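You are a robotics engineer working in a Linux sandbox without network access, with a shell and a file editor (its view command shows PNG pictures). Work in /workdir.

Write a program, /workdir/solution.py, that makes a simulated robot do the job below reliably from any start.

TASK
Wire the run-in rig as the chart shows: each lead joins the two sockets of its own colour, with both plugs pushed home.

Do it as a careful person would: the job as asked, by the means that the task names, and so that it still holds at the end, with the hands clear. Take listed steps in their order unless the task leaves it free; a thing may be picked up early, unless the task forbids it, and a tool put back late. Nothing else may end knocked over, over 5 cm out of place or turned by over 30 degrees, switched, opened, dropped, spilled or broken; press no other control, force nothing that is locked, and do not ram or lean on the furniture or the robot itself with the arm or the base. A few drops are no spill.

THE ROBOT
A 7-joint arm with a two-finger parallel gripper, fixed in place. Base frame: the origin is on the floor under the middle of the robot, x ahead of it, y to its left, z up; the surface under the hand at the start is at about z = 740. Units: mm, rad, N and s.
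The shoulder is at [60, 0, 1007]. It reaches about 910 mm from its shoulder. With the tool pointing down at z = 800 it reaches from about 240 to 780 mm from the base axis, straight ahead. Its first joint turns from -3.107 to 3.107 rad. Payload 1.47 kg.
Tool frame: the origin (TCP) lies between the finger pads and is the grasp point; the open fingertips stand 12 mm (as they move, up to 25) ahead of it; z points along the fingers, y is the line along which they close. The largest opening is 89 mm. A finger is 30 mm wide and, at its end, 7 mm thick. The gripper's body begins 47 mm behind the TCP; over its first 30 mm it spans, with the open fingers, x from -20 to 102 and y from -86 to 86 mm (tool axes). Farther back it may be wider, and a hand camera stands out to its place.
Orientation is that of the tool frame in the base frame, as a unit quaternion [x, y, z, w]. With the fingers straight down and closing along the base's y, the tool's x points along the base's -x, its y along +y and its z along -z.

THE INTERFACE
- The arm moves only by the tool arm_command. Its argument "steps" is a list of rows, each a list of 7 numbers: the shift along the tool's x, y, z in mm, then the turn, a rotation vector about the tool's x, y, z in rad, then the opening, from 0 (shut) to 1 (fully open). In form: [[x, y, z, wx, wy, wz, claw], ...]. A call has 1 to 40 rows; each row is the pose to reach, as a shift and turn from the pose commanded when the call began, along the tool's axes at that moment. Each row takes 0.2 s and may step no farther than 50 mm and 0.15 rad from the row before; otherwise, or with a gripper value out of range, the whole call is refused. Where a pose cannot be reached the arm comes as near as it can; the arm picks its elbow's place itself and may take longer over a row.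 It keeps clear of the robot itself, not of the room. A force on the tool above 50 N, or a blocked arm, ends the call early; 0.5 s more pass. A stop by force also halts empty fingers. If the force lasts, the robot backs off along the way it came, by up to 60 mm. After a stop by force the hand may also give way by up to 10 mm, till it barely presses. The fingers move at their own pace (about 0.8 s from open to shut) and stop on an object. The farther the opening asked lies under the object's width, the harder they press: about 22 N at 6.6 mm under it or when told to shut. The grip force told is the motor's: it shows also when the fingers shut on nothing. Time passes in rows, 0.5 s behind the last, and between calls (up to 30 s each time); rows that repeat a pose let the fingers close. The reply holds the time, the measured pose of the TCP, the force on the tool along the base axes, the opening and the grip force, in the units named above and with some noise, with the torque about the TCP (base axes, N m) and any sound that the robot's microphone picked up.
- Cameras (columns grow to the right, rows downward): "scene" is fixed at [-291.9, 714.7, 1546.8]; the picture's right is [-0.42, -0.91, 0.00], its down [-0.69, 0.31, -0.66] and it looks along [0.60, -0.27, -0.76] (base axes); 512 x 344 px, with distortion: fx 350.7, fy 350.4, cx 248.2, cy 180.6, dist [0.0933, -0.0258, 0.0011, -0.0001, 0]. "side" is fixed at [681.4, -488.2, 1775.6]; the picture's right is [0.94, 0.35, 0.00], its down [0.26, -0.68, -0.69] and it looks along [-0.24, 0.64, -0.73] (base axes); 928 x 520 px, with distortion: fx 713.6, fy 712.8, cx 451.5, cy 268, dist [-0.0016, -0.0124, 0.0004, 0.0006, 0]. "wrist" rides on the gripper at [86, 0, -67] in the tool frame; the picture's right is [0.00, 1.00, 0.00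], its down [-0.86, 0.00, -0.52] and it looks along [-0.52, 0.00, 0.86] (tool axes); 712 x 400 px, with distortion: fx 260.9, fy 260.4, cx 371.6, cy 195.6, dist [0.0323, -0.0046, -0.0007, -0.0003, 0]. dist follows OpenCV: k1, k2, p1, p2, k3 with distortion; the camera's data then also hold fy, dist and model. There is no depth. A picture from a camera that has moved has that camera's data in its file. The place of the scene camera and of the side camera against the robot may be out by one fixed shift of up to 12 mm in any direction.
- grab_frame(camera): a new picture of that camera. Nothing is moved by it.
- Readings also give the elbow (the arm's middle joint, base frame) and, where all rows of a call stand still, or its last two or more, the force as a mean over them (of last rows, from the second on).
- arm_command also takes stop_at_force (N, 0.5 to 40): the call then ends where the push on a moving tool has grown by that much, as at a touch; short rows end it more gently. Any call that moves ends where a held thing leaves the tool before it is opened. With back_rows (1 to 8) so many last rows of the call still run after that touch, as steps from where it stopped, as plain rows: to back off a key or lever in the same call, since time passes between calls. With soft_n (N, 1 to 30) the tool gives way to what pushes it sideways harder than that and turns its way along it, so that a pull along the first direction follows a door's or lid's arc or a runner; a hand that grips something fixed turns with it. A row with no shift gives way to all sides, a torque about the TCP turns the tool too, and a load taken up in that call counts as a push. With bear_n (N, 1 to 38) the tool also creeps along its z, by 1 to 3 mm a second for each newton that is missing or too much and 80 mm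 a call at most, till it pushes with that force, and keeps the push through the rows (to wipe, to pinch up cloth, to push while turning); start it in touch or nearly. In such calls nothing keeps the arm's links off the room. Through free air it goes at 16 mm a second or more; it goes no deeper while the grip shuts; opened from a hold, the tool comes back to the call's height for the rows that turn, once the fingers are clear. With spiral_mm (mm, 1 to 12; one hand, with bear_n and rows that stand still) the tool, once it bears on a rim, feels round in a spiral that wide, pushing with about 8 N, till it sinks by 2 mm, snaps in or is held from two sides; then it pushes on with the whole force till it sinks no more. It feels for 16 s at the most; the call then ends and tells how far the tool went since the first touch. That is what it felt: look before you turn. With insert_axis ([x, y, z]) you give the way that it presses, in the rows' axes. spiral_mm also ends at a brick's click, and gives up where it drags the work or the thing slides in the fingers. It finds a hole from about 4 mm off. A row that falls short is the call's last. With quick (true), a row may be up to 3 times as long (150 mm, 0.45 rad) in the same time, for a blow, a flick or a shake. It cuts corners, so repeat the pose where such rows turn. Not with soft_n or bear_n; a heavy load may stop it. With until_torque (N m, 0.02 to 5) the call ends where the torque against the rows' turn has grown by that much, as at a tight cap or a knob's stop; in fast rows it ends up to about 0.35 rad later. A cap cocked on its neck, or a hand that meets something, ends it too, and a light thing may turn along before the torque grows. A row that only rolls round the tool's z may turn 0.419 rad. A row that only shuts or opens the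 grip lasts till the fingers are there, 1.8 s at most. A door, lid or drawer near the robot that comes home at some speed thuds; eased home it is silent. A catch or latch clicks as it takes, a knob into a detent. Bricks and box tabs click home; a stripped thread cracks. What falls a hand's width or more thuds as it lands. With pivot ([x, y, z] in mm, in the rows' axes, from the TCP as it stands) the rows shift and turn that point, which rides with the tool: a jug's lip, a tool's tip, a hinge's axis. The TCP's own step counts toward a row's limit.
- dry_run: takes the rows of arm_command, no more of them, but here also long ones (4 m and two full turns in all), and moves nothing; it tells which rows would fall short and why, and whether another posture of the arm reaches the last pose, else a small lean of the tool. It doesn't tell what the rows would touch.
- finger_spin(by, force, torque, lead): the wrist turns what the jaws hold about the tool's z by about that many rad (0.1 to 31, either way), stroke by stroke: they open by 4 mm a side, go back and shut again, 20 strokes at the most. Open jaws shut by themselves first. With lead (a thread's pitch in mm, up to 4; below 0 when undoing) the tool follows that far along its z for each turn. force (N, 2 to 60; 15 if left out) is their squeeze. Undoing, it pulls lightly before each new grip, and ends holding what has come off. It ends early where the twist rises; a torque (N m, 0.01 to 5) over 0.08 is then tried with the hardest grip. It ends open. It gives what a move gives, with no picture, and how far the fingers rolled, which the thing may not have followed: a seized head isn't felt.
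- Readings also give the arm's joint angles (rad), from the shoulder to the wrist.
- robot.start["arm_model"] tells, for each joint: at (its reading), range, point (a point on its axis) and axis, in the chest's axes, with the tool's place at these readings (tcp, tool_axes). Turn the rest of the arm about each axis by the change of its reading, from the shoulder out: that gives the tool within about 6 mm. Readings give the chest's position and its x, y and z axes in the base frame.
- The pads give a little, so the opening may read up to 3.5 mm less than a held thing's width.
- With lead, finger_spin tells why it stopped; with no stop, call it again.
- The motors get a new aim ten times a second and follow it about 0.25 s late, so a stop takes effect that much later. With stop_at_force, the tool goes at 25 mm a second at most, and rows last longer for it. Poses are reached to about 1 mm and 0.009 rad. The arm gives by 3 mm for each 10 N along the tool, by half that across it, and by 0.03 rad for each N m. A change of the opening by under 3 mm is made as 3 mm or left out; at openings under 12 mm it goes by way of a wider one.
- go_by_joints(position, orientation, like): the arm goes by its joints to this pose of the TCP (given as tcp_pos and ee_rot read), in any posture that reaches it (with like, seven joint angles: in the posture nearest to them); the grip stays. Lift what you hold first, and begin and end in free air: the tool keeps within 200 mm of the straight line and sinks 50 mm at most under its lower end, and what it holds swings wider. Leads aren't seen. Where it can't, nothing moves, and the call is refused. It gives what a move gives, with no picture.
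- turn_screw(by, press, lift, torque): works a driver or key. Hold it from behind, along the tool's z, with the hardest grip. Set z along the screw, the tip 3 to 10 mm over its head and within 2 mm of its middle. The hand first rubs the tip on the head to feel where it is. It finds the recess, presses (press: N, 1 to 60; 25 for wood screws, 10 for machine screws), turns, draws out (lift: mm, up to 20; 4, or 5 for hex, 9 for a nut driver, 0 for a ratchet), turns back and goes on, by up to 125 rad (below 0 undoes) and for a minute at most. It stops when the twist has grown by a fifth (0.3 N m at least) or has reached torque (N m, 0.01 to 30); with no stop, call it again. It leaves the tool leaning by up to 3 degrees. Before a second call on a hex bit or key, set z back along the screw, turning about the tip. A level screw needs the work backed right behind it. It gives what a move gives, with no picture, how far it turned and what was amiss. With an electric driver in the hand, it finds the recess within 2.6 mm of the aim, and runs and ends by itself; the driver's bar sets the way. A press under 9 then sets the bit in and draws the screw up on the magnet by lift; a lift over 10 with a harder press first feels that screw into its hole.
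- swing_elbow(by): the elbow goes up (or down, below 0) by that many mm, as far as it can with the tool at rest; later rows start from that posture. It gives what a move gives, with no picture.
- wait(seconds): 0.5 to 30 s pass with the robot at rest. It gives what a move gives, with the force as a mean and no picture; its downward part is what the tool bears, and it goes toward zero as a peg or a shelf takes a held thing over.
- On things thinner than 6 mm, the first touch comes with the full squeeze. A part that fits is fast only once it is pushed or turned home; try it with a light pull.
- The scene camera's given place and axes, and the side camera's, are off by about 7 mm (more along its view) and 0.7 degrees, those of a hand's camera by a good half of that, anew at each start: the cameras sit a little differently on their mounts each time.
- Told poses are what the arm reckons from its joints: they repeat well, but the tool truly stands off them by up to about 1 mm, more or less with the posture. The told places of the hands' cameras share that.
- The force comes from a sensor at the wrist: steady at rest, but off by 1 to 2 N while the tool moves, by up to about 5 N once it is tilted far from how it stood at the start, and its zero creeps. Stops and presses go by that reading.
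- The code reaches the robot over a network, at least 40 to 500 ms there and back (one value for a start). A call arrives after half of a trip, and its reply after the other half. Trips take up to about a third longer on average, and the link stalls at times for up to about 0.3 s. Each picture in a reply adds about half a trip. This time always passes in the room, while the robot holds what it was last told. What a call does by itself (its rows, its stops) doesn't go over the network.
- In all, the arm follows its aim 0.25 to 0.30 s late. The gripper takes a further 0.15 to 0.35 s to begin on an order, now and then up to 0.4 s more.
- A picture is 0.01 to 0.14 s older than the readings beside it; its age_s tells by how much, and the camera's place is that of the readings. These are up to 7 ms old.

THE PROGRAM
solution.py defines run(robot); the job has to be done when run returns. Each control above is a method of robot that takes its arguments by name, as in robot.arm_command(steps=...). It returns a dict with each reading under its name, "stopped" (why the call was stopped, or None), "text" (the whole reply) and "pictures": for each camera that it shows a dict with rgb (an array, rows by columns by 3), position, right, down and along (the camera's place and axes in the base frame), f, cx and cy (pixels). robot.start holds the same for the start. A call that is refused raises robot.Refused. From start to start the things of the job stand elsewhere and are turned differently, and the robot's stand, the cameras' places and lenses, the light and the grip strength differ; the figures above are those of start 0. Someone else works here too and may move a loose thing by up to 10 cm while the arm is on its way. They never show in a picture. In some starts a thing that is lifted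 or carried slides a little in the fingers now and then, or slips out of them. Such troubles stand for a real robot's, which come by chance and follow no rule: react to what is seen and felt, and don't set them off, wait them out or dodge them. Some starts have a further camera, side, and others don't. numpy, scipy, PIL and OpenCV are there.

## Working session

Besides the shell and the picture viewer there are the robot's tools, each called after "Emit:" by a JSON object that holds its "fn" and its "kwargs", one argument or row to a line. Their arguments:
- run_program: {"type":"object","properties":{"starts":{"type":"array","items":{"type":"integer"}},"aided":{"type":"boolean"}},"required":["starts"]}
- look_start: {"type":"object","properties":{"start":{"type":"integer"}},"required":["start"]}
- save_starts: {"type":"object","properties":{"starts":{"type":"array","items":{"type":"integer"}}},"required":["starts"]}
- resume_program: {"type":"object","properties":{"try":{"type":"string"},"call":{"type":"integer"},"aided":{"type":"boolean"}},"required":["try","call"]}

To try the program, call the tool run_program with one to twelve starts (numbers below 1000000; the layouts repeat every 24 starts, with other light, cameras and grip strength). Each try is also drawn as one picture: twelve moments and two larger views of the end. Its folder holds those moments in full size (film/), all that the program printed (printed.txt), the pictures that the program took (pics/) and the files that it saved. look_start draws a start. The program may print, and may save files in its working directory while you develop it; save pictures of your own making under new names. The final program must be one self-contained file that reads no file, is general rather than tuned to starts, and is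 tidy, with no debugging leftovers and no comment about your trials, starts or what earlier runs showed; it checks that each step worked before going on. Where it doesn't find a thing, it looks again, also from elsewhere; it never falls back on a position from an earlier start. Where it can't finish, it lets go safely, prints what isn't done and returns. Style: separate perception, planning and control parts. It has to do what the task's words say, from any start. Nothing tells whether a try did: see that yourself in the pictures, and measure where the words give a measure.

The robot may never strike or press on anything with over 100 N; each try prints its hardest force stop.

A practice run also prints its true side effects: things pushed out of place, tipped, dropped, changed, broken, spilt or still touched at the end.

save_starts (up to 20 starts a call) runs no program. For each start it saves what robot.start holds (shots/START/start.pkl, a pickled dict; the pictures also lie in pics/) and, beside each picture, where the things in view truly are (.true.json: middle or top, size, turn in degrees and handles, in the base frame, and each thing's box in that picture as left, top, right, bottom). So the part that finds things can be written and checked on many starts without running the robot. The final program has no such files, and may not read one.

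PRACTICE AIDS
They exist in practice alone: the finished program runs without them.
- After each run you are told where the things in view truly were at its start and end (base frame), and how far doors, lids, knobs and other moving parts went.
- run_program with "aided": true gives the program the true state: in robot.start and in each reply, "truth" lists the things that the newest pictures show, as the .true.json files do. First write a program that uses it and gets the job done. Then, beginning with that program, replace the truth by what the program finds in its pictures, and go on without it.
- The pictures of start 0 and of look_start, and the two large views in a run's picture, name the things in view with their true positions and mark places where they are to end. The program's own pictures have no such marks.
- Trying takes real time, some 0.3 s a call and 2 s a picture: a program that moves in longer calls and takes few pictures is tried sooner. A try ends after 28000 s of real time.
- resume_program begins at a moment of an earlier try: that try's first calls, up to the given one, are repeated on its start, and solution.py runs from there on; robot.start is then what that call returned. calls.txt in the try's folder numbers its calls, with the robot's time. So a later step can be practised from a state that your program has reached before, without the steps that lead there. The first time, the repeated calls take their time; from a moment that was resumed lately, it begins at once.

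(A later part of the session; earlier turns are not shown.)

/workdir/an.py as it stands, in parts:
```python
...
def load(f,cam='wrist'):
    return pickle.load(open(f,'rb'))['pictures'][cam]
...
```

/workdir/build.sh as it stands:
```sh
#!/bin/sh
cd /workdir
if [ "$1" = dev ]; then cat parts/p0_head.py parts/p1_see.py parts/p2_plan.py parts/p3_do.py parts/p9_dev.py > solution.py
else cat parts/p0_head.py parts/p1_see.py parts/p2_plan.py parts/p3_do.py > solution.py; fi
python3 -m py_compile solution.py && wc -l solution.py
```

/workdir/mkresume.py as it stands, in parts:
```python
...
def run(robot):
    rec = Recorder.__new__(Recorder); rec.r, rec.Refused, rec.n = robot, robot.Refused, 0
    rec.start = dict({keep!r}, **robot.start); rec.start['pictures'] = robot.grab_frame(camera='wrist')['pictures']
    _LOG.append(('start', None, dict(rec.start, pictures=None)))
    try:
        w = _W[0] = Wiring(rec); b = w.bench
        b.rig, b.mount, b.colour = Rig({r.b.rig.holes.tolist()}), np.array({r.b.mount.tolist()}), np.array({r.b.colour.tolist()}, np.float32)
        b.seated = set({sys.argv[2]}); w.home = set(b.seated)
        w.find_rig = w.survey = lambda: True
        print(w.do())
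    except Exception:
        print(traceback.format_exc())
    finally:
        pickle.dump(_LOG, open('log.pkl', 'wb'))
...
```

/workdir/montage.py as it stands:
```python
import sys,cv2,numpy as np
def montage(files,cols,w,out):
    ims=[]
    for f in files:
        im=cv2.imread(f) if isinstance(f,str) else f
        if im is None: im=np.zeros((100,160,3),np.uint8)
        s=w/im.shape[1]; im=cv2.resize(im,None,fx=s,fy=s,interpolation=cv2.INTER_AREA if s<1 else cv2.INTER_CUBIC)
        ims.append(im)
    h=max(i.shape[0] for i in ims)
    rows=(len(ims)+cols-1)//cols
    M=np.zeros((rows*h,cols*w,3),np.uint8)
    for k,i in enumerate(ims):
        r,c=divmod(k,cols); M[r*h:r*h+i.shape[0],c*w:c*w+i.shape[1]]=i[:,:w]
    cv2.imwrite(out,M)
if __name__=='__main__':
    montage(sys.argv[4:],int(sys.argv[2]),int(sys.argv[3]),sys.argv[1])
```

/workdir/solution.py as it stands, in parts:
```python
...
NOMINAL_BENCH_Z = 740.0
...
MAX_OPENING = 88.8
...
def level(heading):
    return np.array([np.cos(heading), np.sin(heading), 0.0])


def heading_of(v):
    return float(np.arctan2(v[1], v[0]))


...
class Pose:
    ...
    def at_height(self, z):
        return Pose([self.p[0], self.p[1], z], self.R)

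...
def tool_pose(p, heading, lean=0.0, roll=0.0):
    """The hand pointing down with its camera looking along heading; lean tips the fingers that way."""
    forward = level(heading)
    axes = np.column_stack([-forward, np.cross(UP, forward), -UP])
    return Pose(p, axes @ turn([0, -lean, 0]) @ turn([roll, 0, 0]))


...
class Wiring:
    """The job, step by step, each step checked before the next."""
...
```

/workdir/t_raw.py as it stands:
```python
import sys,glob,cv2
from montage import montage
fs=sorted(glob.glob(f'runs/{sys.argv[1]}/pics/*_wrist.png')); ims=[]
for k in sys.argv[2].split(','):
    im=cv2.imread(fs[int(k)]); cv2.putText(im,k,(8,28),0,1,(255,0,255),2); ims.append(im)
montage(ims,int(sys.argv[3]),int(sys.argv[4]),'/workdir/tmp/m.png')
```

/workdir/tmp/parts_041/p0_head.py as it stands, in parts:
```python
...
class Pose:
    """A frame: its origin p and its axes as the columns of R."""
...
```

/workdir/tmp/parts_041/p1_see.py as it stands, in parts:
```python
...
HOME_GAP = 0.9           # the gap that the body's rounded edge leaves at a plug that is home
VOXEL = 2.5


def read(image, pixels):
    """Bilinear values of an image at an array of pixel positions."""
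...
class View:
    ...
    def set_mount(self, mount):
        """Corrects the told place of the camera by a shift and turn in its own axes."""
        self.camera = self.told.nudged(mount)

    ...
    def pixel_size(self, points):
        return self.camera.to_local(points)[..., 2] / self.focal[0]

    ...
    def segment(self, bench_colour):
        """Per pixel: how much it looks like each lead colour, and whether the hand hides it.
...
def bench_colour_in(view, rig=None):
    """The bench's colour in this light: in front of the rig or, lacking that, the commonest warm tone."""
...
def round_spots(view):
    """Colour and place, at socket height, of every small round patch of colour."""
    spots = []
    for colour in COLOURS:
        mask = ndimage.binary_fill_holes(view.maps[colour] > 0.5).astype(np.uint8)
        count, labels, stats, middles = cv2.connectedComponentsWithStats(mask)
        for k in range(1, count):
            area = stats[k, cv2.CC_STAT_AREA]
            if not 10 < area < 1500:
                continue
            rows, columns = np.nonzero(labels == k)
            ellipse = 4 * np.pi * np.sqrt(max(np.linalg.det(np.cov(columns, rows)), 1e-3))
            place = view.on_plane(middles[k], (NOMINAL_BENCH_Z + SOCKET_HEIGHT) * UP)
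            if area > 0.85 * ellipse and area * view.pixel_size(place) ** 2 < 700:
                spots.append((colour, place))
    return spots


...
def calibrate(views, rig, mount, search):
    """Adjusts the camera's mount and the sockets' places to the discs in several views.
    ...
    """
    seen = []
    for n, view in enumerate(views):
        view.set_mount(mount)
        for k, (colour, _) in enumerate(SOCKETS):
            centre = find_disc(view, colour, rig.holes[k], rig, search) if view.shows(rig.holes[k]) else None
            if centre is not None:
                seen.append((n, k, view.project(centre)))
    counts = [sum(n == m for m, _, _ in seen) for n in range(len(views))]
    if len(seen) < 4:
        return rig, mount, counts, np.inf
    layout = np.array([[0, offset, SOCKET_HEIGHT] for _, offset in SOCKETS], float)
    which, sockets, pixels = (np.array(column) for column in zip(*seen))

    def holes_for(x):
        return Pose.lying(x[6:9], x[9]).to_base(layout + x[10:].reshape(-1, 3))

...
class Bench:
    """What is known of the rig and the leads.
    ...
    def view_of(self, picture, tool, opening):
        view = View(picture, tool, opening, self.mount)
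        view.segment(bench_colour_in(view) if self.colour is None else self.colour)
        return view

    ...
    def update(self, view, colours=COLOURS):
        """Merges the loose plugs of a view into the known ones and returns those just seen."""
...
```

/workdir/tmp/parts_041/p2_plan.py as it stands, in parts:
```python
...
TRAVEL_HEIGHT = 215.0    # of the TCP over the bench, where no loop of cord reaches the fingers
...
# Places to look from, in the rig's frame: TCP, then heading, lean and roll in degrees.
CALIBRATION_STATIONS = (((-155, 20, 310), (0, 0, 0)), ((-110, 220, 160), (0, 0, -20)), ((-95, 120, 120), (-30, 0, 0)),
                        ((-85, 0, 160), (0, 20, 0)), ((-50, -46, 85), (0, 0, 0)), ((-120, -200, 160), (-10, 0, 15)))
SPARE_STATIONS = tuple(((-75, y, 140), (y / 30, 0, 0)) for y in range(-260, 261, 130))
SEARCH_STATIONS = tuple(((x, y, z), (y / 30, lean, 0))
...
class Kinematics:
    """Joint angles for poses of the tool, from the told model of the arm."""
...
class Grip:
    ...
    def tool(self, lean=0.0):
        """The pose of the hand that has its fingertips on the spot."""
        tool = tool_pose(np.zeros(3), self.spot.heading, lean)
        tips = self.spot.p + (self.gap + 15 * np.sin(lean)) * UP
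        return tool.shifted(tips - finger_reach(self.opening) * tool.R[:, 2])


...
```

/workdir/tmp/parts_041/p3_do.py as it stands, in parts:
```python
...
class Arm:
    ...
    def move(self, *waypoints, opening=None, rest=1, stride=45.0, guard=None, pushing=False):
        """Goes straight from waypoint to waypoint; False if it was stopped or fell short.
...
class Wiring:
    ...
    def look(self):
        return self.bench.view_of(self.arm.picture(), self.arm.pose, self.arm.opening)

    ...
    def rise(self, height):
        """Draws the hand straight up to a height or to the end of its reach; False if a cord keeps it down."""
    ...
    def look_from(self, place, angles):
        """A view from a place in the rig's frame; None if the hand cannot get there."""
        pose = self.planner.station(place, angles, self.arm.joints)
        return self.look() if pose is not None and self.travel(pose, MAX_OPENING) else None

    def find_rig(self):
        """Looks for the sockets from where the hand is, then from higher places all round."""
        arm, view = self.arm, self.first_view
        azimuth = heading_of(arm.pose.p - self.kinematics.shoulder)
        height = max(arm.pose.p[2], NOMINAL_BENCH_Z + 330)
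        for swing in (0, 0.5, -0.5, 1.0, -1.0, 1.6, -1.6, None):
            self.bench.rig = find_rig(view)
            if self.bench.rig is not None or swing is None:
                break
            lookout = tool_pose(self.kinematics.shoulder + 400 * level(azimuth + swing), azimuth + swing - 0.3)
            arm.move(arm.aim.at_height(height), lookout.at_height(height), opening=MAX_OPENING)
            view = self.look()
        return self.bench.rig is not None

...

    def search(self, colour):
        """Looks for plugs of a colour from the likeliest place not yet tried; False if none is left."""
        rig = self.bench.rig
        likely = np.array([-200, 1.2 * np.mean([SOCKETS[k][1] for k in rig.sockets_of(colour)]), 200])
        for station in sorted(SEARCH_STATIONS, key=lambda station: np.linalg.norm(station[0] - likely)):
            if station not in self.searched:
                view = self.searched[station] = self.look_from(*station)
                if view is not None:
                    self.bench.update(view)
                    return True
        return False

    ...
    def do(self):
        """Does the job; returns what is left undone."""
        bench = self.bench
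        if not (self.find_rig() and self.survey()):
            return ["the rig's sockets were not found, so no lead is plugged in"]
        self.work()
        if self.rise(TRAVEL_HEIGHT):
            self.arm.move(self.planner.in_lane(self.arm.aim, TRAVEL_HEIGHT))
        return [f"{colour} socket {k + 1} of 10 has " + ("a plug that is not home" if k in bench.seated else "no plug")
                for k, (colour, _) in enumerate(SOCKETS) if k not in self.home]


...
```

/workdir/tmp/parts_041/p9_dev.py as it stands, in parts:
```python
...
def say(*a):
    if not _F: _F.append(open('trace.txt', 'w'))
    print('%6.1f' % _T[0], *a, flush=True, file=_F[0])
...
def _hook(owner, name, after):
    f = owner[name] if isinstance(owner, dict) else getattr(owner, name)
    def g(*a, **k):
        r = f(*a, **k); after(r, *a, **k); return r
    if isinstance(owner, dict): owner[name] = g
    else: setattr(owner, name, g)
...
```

```bash
cd /workdir; python3 - <<'E'
import ast,numpy as np
n=0;fb=[];bad=[];far=[]
for l in open('tmp/first.txt'):
    name,rest=l.split(' ',1)
    if not rest.startswith('['): print('skip',name,rest[:60].strip()); continue
    o=ast.literal_eval(rest); n+=1
    if o[0][1] is None: fb.append((name,o[:3]))
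    else:
        if o[1][1] is None or abs(o[1][0][2]-1050)>5: bad.append((name,o[:2]))
        elif np.hypot(*(np.array(o[0][1])-o[1][1]))>15: far.append((name,o[:2]))
print(n,'runs; first view finds nothing in',len(fb)); [print(' ',x) for x in fb]
print('overview fails',bad); print('disagree',far)
E
cat > t_shots.py <<'E'
from rp import *
for d in sorted(glob.glob('shots/*'),key=lambda d:int(d.split('/')[1])):
    st=pickle.load(open(d+'/start.pkl','rb'))
    v=Bench().view_of(st['pictures']['wrist'],Pose(st['tcp_pos'],Rotation.from_quat(st['ee_rot']).as_matrix()),st['opening']); rig=find_rig(v)
    n=int(d.split('/')[1]); print(n,n%24,np.round(st['tcp_pos']),round(np.degrees(v.tool.heading)),rig and (rig.frame.p[:2].round(),round(np.degrees(rig.heading))))
E
python3 t_shots.py
```

```text
skip 013_start49 FileNotFoundError(2, 'No such file or directory')
skip 014_start49 FileNotFoundError(2, 'No such file or directory')
skip 016_start80 FileNotFoundError(2, 'No such file or directory')
skip 017_start80 FileNotFoundError(2, 'No such file or directory')
skip 018_start80 FileNotFoundError(2, 'No such file or directory')
skip 019_start80 FileNotFoundError(2, 'No such file or directory')
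skip 029_start277 FileNotFoundError(2, 'No such file or directory')
skip 030_start224 FileNotFoundError(2, 'No such file or directory')
skip 031_start224 FileNotFoundError(2, 'No such file or directory')
skip 032_start217 FileNotFoundError(2, 'No such file or directory')
skip 037_start22 IndexError('list index out of range')
skip 039_start510 FileNotFoundError(2, 'No such file or directory')
skip 040_start510 FileNotFoundError(2, 'No such file or directory')
skip 041_start602 IndexError('list index out of range')
119 runs; first view finds nothing in 3
  ('021_start122', [([214, 390, 1101], None), ([207, 371, 1101], [529, 273]), ([404, 177, 1050], [529, 273])])
  ('021_start127', [([171, 483, 1063], None), ([149, 390, 1070], [555, 313]), ([431, 218, 1051], [565, 310])])
  ('041_start607', [([271, 454, 1075], None), ([228, 362, 1075], [554, 305]), ([429, 210, 1050], [559, 307])])
overview fails []
disagree []
0 0 [ 379.  222. 1066.] 180 (array([428., 449.]), 45)
1 1 [  81.  484. 1048.] 180 (array([451., 485.]), 46)
2 2 [ 377.   22. 1096.] -180 (array([530., 273.]), 45)
3 3 [ 453.  214. 1137.] 180 (array([423., 449.]), 45)
4 4 [ 425.  183. 1064.] 180 (array([562., 305.]), 45)
5 5 [ 142.  443. 1058.] -180 (array([541., 418.]), 45)
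6 6 [ 429.   97. 1044.] -180 (array([527., 425.]), 45)
7 7 [ 446.  -71. 1086.] -180 (array([568., 304.]), 46)
8 8 [ 390.   30. 1082.] 180 (array([494., 437.]), 46)
9 9 [ 445.  127. 1032.] 180 (array([428., 445.]), 45)
10 10 [ 344.  316. 1040.] -180 (array([495., 381.]), 44)
11 11 [ 379.   -4. 1124.] -180 (array([494., 309.]), 45)
602 2 [ 340.  411. 1132.] 180 (array([1077.,  498.]), 45)
1000 16 [ 350.  111. 1066.] 180 (array([564., 311.]), 45)
1001 17 [ 406.  223. 1040.] -180 (array([495., 465.]), 45)
1002 18 [ 397.  278. 1135.] -180 (array([424., 384.]), 45)
1003 19 [ 411.  341. 1071.] 180 (array([533., 412.]), 45)
1004 20 [ 339.  196. 1119.] -180 (array([600., 348.]), 45)
1005 21 [ 347.  156. 1134.] 180 (array([575., 390.]), 45)
1006 22 [ 386.   64. 1056.] 180 (array([492., 385.]), 45)
1007 23 [ 425.   98. 1050.] 180 (array([499., 380.]), 44)
1008 0 [ 404.  226. 1036.] -180 (array([419., 445.]), 45)
1009 1 [ 412.  234. 1081.] 180 (array([463., 485.]), 45)
1010 2 [ 340.  117. 1059.] 180 (array([531., 267.]), 45)
1011 3 [ 364.  145. 1080.] -180 (array([426., 456.]), 45)
1012 4 [ 454.   90. 1046.] 180 (array([562., 312.]), 45)
1013 5 [ 291.  317. 1042.] 180 (array([529., 423.]), 44)
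1014 6 [ 107.  386. 1125.] 180 (array([533., 415.]), 45)
1015 7 [ 436.   24. 1116.] -180 (array([574., 308.]), 45)
1016 8 [ 380.  181. 1101.] 180 (array([495., 454.]), 45)
1017 9 [ 408.  163. 1076.] 180 (array([421., 455.]), 45)
1018 10 [ 381.  -45. 1064.] -180 (array([502., 386.]), 44)
1019 11 [ 121.  446. 1100.] -180 (array([494., 311.]), 45)
1020 12 [ 416.  134. 1068.] -180 (array([492., 383.]), 45)
1021 13 [ 240.  449. 1136.] -180 (array([423., 453.]), 45)
1022 14 [  46.  428. 1098.] -180 (array([459., 420.]), 45)
1023 15 [ 338.  149. 1123.] 180 (array([421., 449.]), 45)
1024 16 [ 395.  241. 1042.] -180 (array([563., 313.]), 45)
1025 17 [ 355.  149. 1045.] 180 (array([488., 451.]), 45)
1026 18 [ 253.  462. 1090.] 180 None
1027 19 [ 188.  438. 1102.] -180 (array([540., 411.]), 45)
1028 20 [ 136.  339. 1088.] -180 (array([596., 340.]), 45)
1029 21 [ 340.  110. 1138.] -180 (array([567., 370.]), 45)
1030 22 [ 391.   15. 1114.] 180 (array([491., 385.]), 45)
1031 23 [ 409.  335. 1033.] 180 (array([495., 377.]), 45)
1032 0 [ 391.  248. 1056.] 180 (array([423., 447.]), 45)
1033 1 [ 254.  398. 1114.] 180 (array([460., 482.]), 45)
1034 2 [ 134.  331. 1135.] 180 (array([538., 274.]), 45)
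1035 3 [ 147.  333. 1114.] 180 (array([427., 453.]), 45)
1036 4 [ 269.  264. 1048.] 180 (array([567., 307.]), 45)
1037 5 [ 210.  305. 1038.] -180 (array([534., 413.]), 45)
1038 6 [ 248.  401. 1116.] 180 (array([532., 416.]), 45)
1039 7 [ 113.  358. 1086.] 180 (array([562., 307.]), 45)
```

```bash
cd /workdir && python3 - <<'E'
p='parts/p3_do.py'; s=open(p).read()
old=s[s.index('    def find_rig(self):'):s.index('    def search(self, colour):')]
new='''    def lookouts(self):
        """Views to find the rig in: from where the hand is, then from high places all round."""
        arm, shoulder = self.arm, self.kinematics.shoulder
        azimuth, height = heading_of(arm.pose.p - shoulder), max(arm.pose.p[2], NOMINAL_BENCH_Z + 330)
        yield self.first_view
        for swing in (0, -0.5, 0.5, -1.0, 1.0, -1.6, 1.6):
            lookout = tool_pose(shoulder + 400 * level(azimuth + swing), azimuth + swing - 0.3)
            arm.move(arm.aim.at_height(height), lookout.at_height(height), opening=MAX_OPENING)
            yield self.look()

    def locate_rig(self, view):
        """Notes the rig as a view shows it; True if a look from high in front of that place confirms it."""
        bench = self.bench
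        bench.rig = find_rig(view)
        overview = bench.rig and self.look_from(*OVERVIEW_STATION)
        bench.rig = overview and find_rig(overview)
        return bench.rig is not None and self.survey(overview)

    def survey(self, overview):
        """Calibrates the camera on the sockets from several places and notes the plugs seen; False if that fails."""
        bench, views = self.bench, [overview]
        bench.colour = bench_colour_in(overview, bench.rig)
        overview.segment(bench.colour)
        bench.rig, bench.mount, counts, error = calibrate(views, bench.rig, bench.mount, 12)
        for station in CALIBRATION_STATIONS + SPARE_STATIONS:
            if station in SPARE_STATIONS and np.sum(counts >= 3) >= 4 and error < 0.4:
                break
            view = self.look_from(*station)
            if view is not None:
                views.append(view)
                bench.rig, bench.mount, counts, error = calibrate(views, bench.rig, bench.mount, 12)
        if np.sum(counts >= 3) < 2 or error > 1:
            bench.mount, bench.colour = np.zeros(6), None
            self.rise(TRAVEL_HEIGHT)
            return False
        for view in views:
            view.set_mount(bench.mount)
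            bench.update(view)
        return True

'''
s=s.replace(old,new)
s=s.replace('''"""Notes the rig as a view shows it; True if a look from high in front of that place confirms it."""''','''"""Goes by the rig as a view shows it; True if a look from high in front of it and a survey bear it out."""''')
s=s.replace("if not (self.find_rig() and self.survey()):","if not any(self.locate_rig(view) for view in self.lookouts()):")
open(p,'w').write(s)
p='parts/p2_plan.py'; s=open(p).read()
old=s[s.index('CALIBRATION_STATIONS = '):s.index('SPARE_STATIONS = ')]
new='''OVERVIEW_STATION = ((-155, 20, 310), (0, 0, 0))
CALIBRATION_STATIONS = (((-110, 220, 160), (0, 0, -20)), ((-95, 120, 120), (-30, 0, 0)), ((-85, 0, 160), (0, 20, 0)),
                        ((-50, -46, 85), (0, 0, 0)), ((-120, -200, 160), (-10, 0, 15)))
'''
s=s.replace(old,new); open(p,'w').write(s)
p='parts/p1_see.py'; s=open(p).read()
s=s.replace("counts = [sum(n == m for m, _, _ in seen) for n in range(len(views))]","counts = np.array([sum(n == m for m, _, _ in seen) for n in range(len(views))])")
s=s.replace('''    """Colour and place, at socket height, of every small round patch of colour."""''','''    """Colour and place, at socket height, of every small round patch of colour within the arm's reach."""''')
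s=s.replace('''            if area > 0.85 * ellipse and area * view.pixel_size(place) ** 2 < 700:''','''            if area > 0.85 * ellipse and area * view.pixel_size(place) ** 2 < 700 and np.hypot(*place[:2]) < REACH:''')
s=s.replace('''VOXEL = 2.5
''','''REACH = 900.0            # from the base axis; the dots on the chart seem to lie farther off
VOXEL = 2.5
''')
open(p,'w').write(s)
E
sed -i "s/w.find_rig = w.survey = lambda: True/w.locate_rig = lambda view: True/" mkresume.py
./build.sh && awk 'length>120{print FILENAME": "FNR": "length}' solution.py; python3 t_shots.py | awk '{print}' | grep -n "None\|^602"; python3 - <<'E'
exec(open('/workdir/solution.py').read())
import pickle
for n in (602,1026):
    st=pickle.load(open(f'/workdir/shots/{n}/start.pkl','rb')); k=Kinematics(st); print(k.shoulder, np.degrees(heading_of(np.array(st['tcp_pos'])-k.shoulder)))
E
```

```text
1845 solution.py
13:602 2 [ 340.  411. 1132.] 180 None
40:1026 18 [ 253.  462. 1090.] 180 None
[ 5.9900e+01 -1.0000e-01  1.0069e+03] 55.71312302279104
[5.990e+01 1.000e-01 1.007e+03] 67.34136632644815
```

```bash
cd /workdir && ./build.sh dev && cat >> solution.py <<'E'
REACH = 5000.0
Wiring.work = lambda self: say('RIG', self.bench.rig.frame.p, len(self.bench.loose))
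_hook(G, 'find_rig', lambda r, v: say('find_rig', r and r.frame.p))
E
echo ok
```

```text
1926 solution.py
ok
```

Emit:
{"fn": "run_program", "kwargs": {
  "starts": [602,1026],
  "aided": true
}}

```text
start 602: the program ran to its end; ended at 87 s after 29 calls; force stops 0; side effects: none; picture: runs/045_start602/film.png
truly, at the start (base frame, mm): red lead middle [234.0, 335.0, 743.0]; red plug middle [268.0, 442.0, 746.0], turned -49.0 degrees; red plug middle [344.0, 354.0, 746.0], turned -49.0 degrees; black lead middle [327.0, 185.0, 744.0]; black plug middle [338.0, 296.0, 746.0], turned -34.0 degrees; black plug middle [430.0, 228.0, 746.0], turned -37.0 degrees; yellow lead middle [393.0, 180.0, 743.0]; yellow plug middle [420.0, 289.0, 746.0], turned -45.0 degrees; yellow plug middle [502.0, 207.0, 746.0], turned -45.0 degrees; green lead middle [445.0, 53.0, 743.0]; green plug middle [509.0, 144.0, 746.0], turned -67.0 degrees; green plug middle [556.0, 37.0, 746.0], turned -67.0 degrees; blue lead middle [748.0, -46.0, 743.0]; blue plug middle [758.0, 65.0, 746.0], turned -36.0 degrees; blue plug middle [852.0, -4.0, 746.0], turned -36.0 degrees
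truly, at the end (base frame, mm): red lead middle [234.0, 335.0, 743.0]; red plug middle [268.0, 442.0, 746.0], turned -49.0 degrees; red plug middle [344.0, 354.0, 746.0], turned -49.0 degrees; black lead middle [327.0, 185.0, 744.0]; black plug middle [338.0, 296.0, 746.0], turned -34.0 degrees; black plug middle [430.0, 228.0, 746.0], turned -37.0 degrees; yellow lead middle [393.0, 180.0, 743.0]; yellow plug middle [420.0, 289.0, 746.0], turned -45.0 degrees; yellow plug middle [502.0, 207.0, 746.0], turned -45.0 degrees; green lead middle [445.0, 53.0, 743.0]; green plug middle [509.0, 144.0, 746.0], turned -67.0 degrees; green plug middle [556.0, 37.0, 746.0], turned -67.0 degrees; blue lead middle [748.0, -46.0, 743.0]; blue plug middle [758.0, 65.0, 746.0], turned -36.0 degrees; blue plug middle [852.0, -4.0, 746.0], turned -36.0 degrees
Not done: red socket 1 of 10 has no plug; black socket 2 of 10 has no plug; red socket 3 of 10 has no plug; black socket 4 of 10 has no plug; yellow socket 5 of 10 has no plug; green socket 6 of 10 has no plug; blue socket 7 of 10 has no plug; yellow socket 8 of 10 has no plug; green socket 9 of 10 has no plug; blue socket 10 of 10 has no plug

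start 1026: the program ran to its end; ended at 78 s after 26 calls; force stops 0; side effects: none; picture: runs/045_start1026/film.png
truly, at the start (base frame, mm): red lead middle [19.0, 475.0, 743.0]; red plug middle [44.0, 584.0, 746.0], turned -44.0 degrees; red plug middle [128.0, 504.0, 746.0], turned -44.0 degrees; black lead middle [105.0, 388.0, 744.0]; black plug middle [166.0, 481.0, 746.0], turned -65.0 degrees; black plug middle [216.0, 376.0, 747.0], turned -65.0 degrees; yellow lead middle [205.0, 357.0, 743.0]; yellow plug middle [270.0, 448.0, 746.0], turned -67.0 degrees; yellow plug middle [316.0, 341.0, 746.0], turned -67.0 degrees; green lead middle [332.0, 150.0, 743.0]; green plug middle [387.0, 248.0, 746.0], turned -61.0 degrees; green plug middle [444.0, 147.0, 746.0], turned -61.0 degrees; blue lead middle [483.0, 83.0, 743.0]; blue plug middle [563.0, 161.0, 746.0], turned -77.0 degrees; blue plug middle [590.0, 48.0, 746.0], turned -77.0 degrees
truly, at the end (base frame, mm): red lead middle [19.0, 475.0, 743.0]; red plug middle [44.0, 584.0, 746.0], turned -44.0 degrees; red plug middle [128.0, 504.0, 746.0], turned -44.0 degrees; black lead middle [105.0, 388.0, 744.0]; black plug middle [166.0, 481.0, 746.0], turned -65.0 degrees; black plug middle [216.0, 376.0, 747.0], turned -65.0 degrees; yellow lead middle [205.0, 357.0, 743.0]; yellow plug middle [270.0, 448.0, 746.0], turned -67.0 degrees; yellow plug middle [316.0, 341.0, 746.0], turned -67.0 degrees; green lead middle [332.0, 150.0, 743.0]; green plug middle [387.0, 248.0, 746.0], turned -61.0 degrees; green plug middle [444.0, 147.0, 746.0], turned -61.0 degrees; blue lead middle [483.0, 83.0, 743.0]; blue plug middle [563.0, 161.0, 746.0], turned -77.0 degrees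; blue plug middle [590.0, 48.0, 746.0], turned -77.0 degrees
Not done: red socket 1 of 10 has no plug; black socket 2 of 10 has no plug; red socket 3 of 10 has no plug; black socket 4 of 10 has no plug; yellow socket 5 of 10 has no plug; green socket 6 of 10 has no plug; blue socket 7 of 10 has no plug; yellow socket 8 of 10 has no plug; green socket 9 of 10 has no plug; blue socket 10 of 10 has no plug
```

```bash
cd /workdir && for r in 045_start602 045_start1026; do grep -v "picture\|loose" runs/$r/trace.txt | cut -c1-150; echo; done; ./build.sh && cp -r parts tmp/parts_046 && cp solution.py tmp/solution_final_046.py
```

```text
   0.0 find_rig [1077.4  498.2  740. ]
   3.2 find_rig [530.4 273.6 740. ]
   7.6 find_rig [529.4 276.6 740. ]
   7.6 calibrate [-0.  -2.8  5. ] [ 0.2 -0.  -0. ] [524.6 273.1 740.6] [10] 0.01
  12.1 calibrate [-2.8 -0.5  6.8] [ 0.  -0.1  0.1] [529.5 273.5 740.8] [10  3] 0.01
  19.8    ELBOW [2.435, -0.265, -1.67, 2.328, -0.368, 0.822, -2.382] [2.478, -0.185, -1.723, 2.335, -0.26, 0.796, -2.463]
  19.8 calibrate [-3.2 -1.3  9.3] [-0.2 -0.  -0. ] [530.6 274.8 739.4] [10  3  6] 0.02
  33.2    by joints [0.431, -0.239, 0.009, 2.442, 0.208, 0.623, 2.644]
  35.5 calibrate [-3.3 -0.9  9.1] [-0.2  0.  -0. ] [530.8 275.  739.8] [10  3  6 10] 0.04
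  42.5 calibrate [-3.  -1.1  9.3] [-0.2  0.  -0. ] [530.7 275.2 739.7] [10  3  6 10  8] 0.04
  52.8 calibrate [-3.2 -1.   9.3] [-0.2  0.  -0.1] [530.8 275.2 739.8] [10  3  6 10  8  5] 0.05
  52.8 RIG [530.8 275.2 739.8] 10

   0.0 find_rig None
   3.0 find_rig [424.6 381.9 740. ]
   6.7 find_rig [425.2 382.3 740. ]
   6.7 calibrate [ 0.   0.2 -0.3] [-0.  -0.2 -0.1] [425.8 381.7 740. ] [10] 0.01
  10.8 calibrate [-0.9 -0.3 -0.6] [ 0.  -0.2 -0.1] [426.  380.5 739.9] [10  2] 0.01
  17.8 calibrate [-1.1 -2.7  0.2] [-0.4 -0.1 -0.4] [425.8 381.5 739.9] [10  2  6] 0.02
  26.7 calibrate [-1.6 -3.   0.5] [-0.4 -0.1 -0.3] [425.7 381.2 739.3] [10  2  6 10] 0.04
  33.7 calibrate [-1.7 -2.3  0.2] [-0.3 -0.1 -0.3] [425.8 381.  739.9] [10  2  6 10  6] 0.04
  43.8 calibrate [-1.9 -2.4 -0. ] [-0.3 -0.1 -0.3] [425.7 380.8 740. ] [10  2  6 10  6  4] 0.05
  43.8 RIG [425.7 380.8 740. ] 10

1845 solution.py
```

View /workdir/runs/041_start607/film.png

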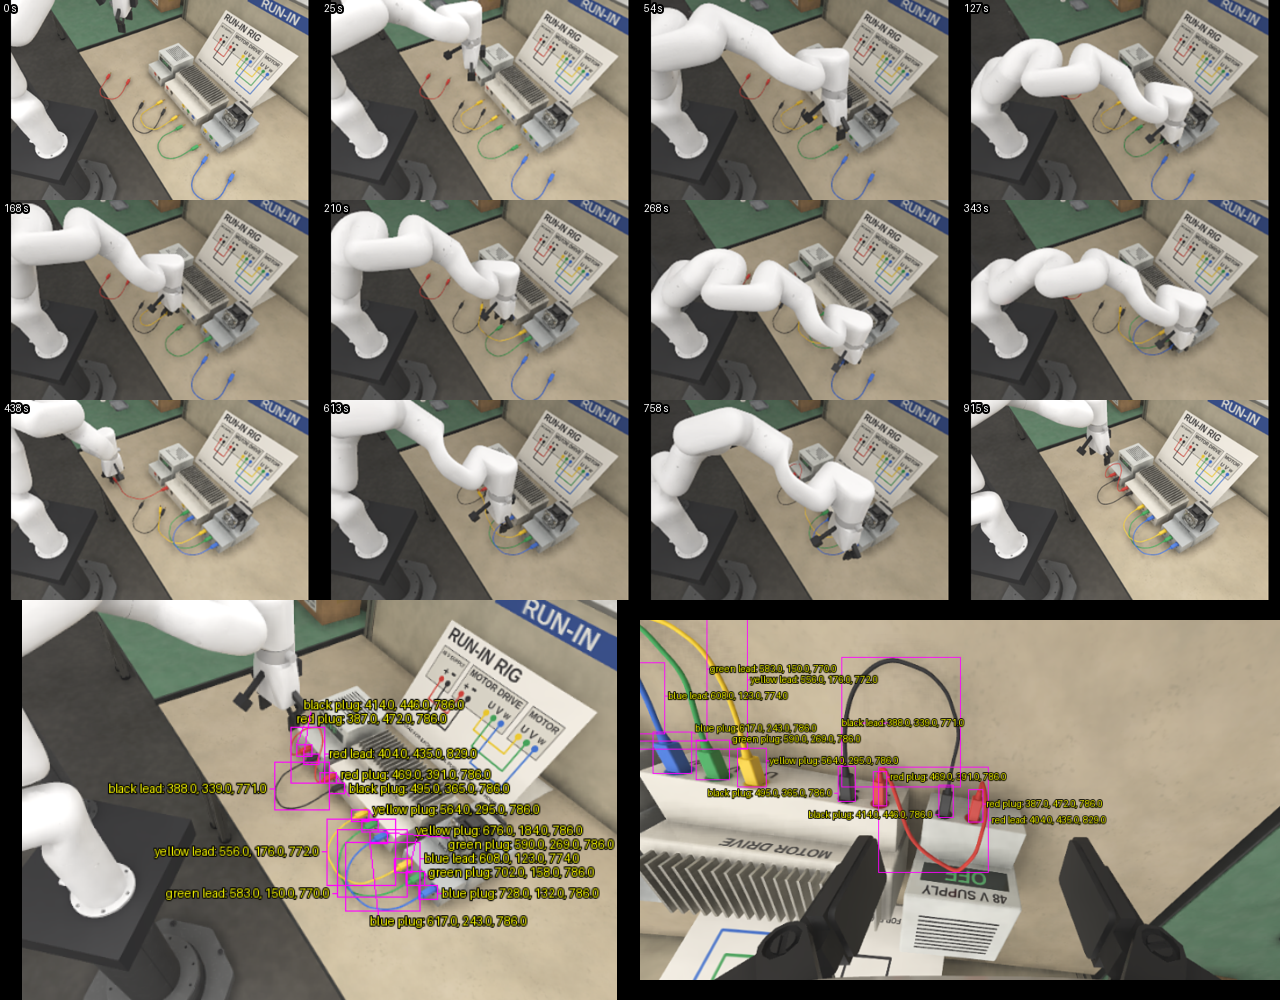

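```bash
cd /workdir && ls runs/041_start607/pics/*_wrist.png | wc -l; python3 t_raw.py 041_start607 $(seq -s, 26 55) 6 320
```

```text
66
```

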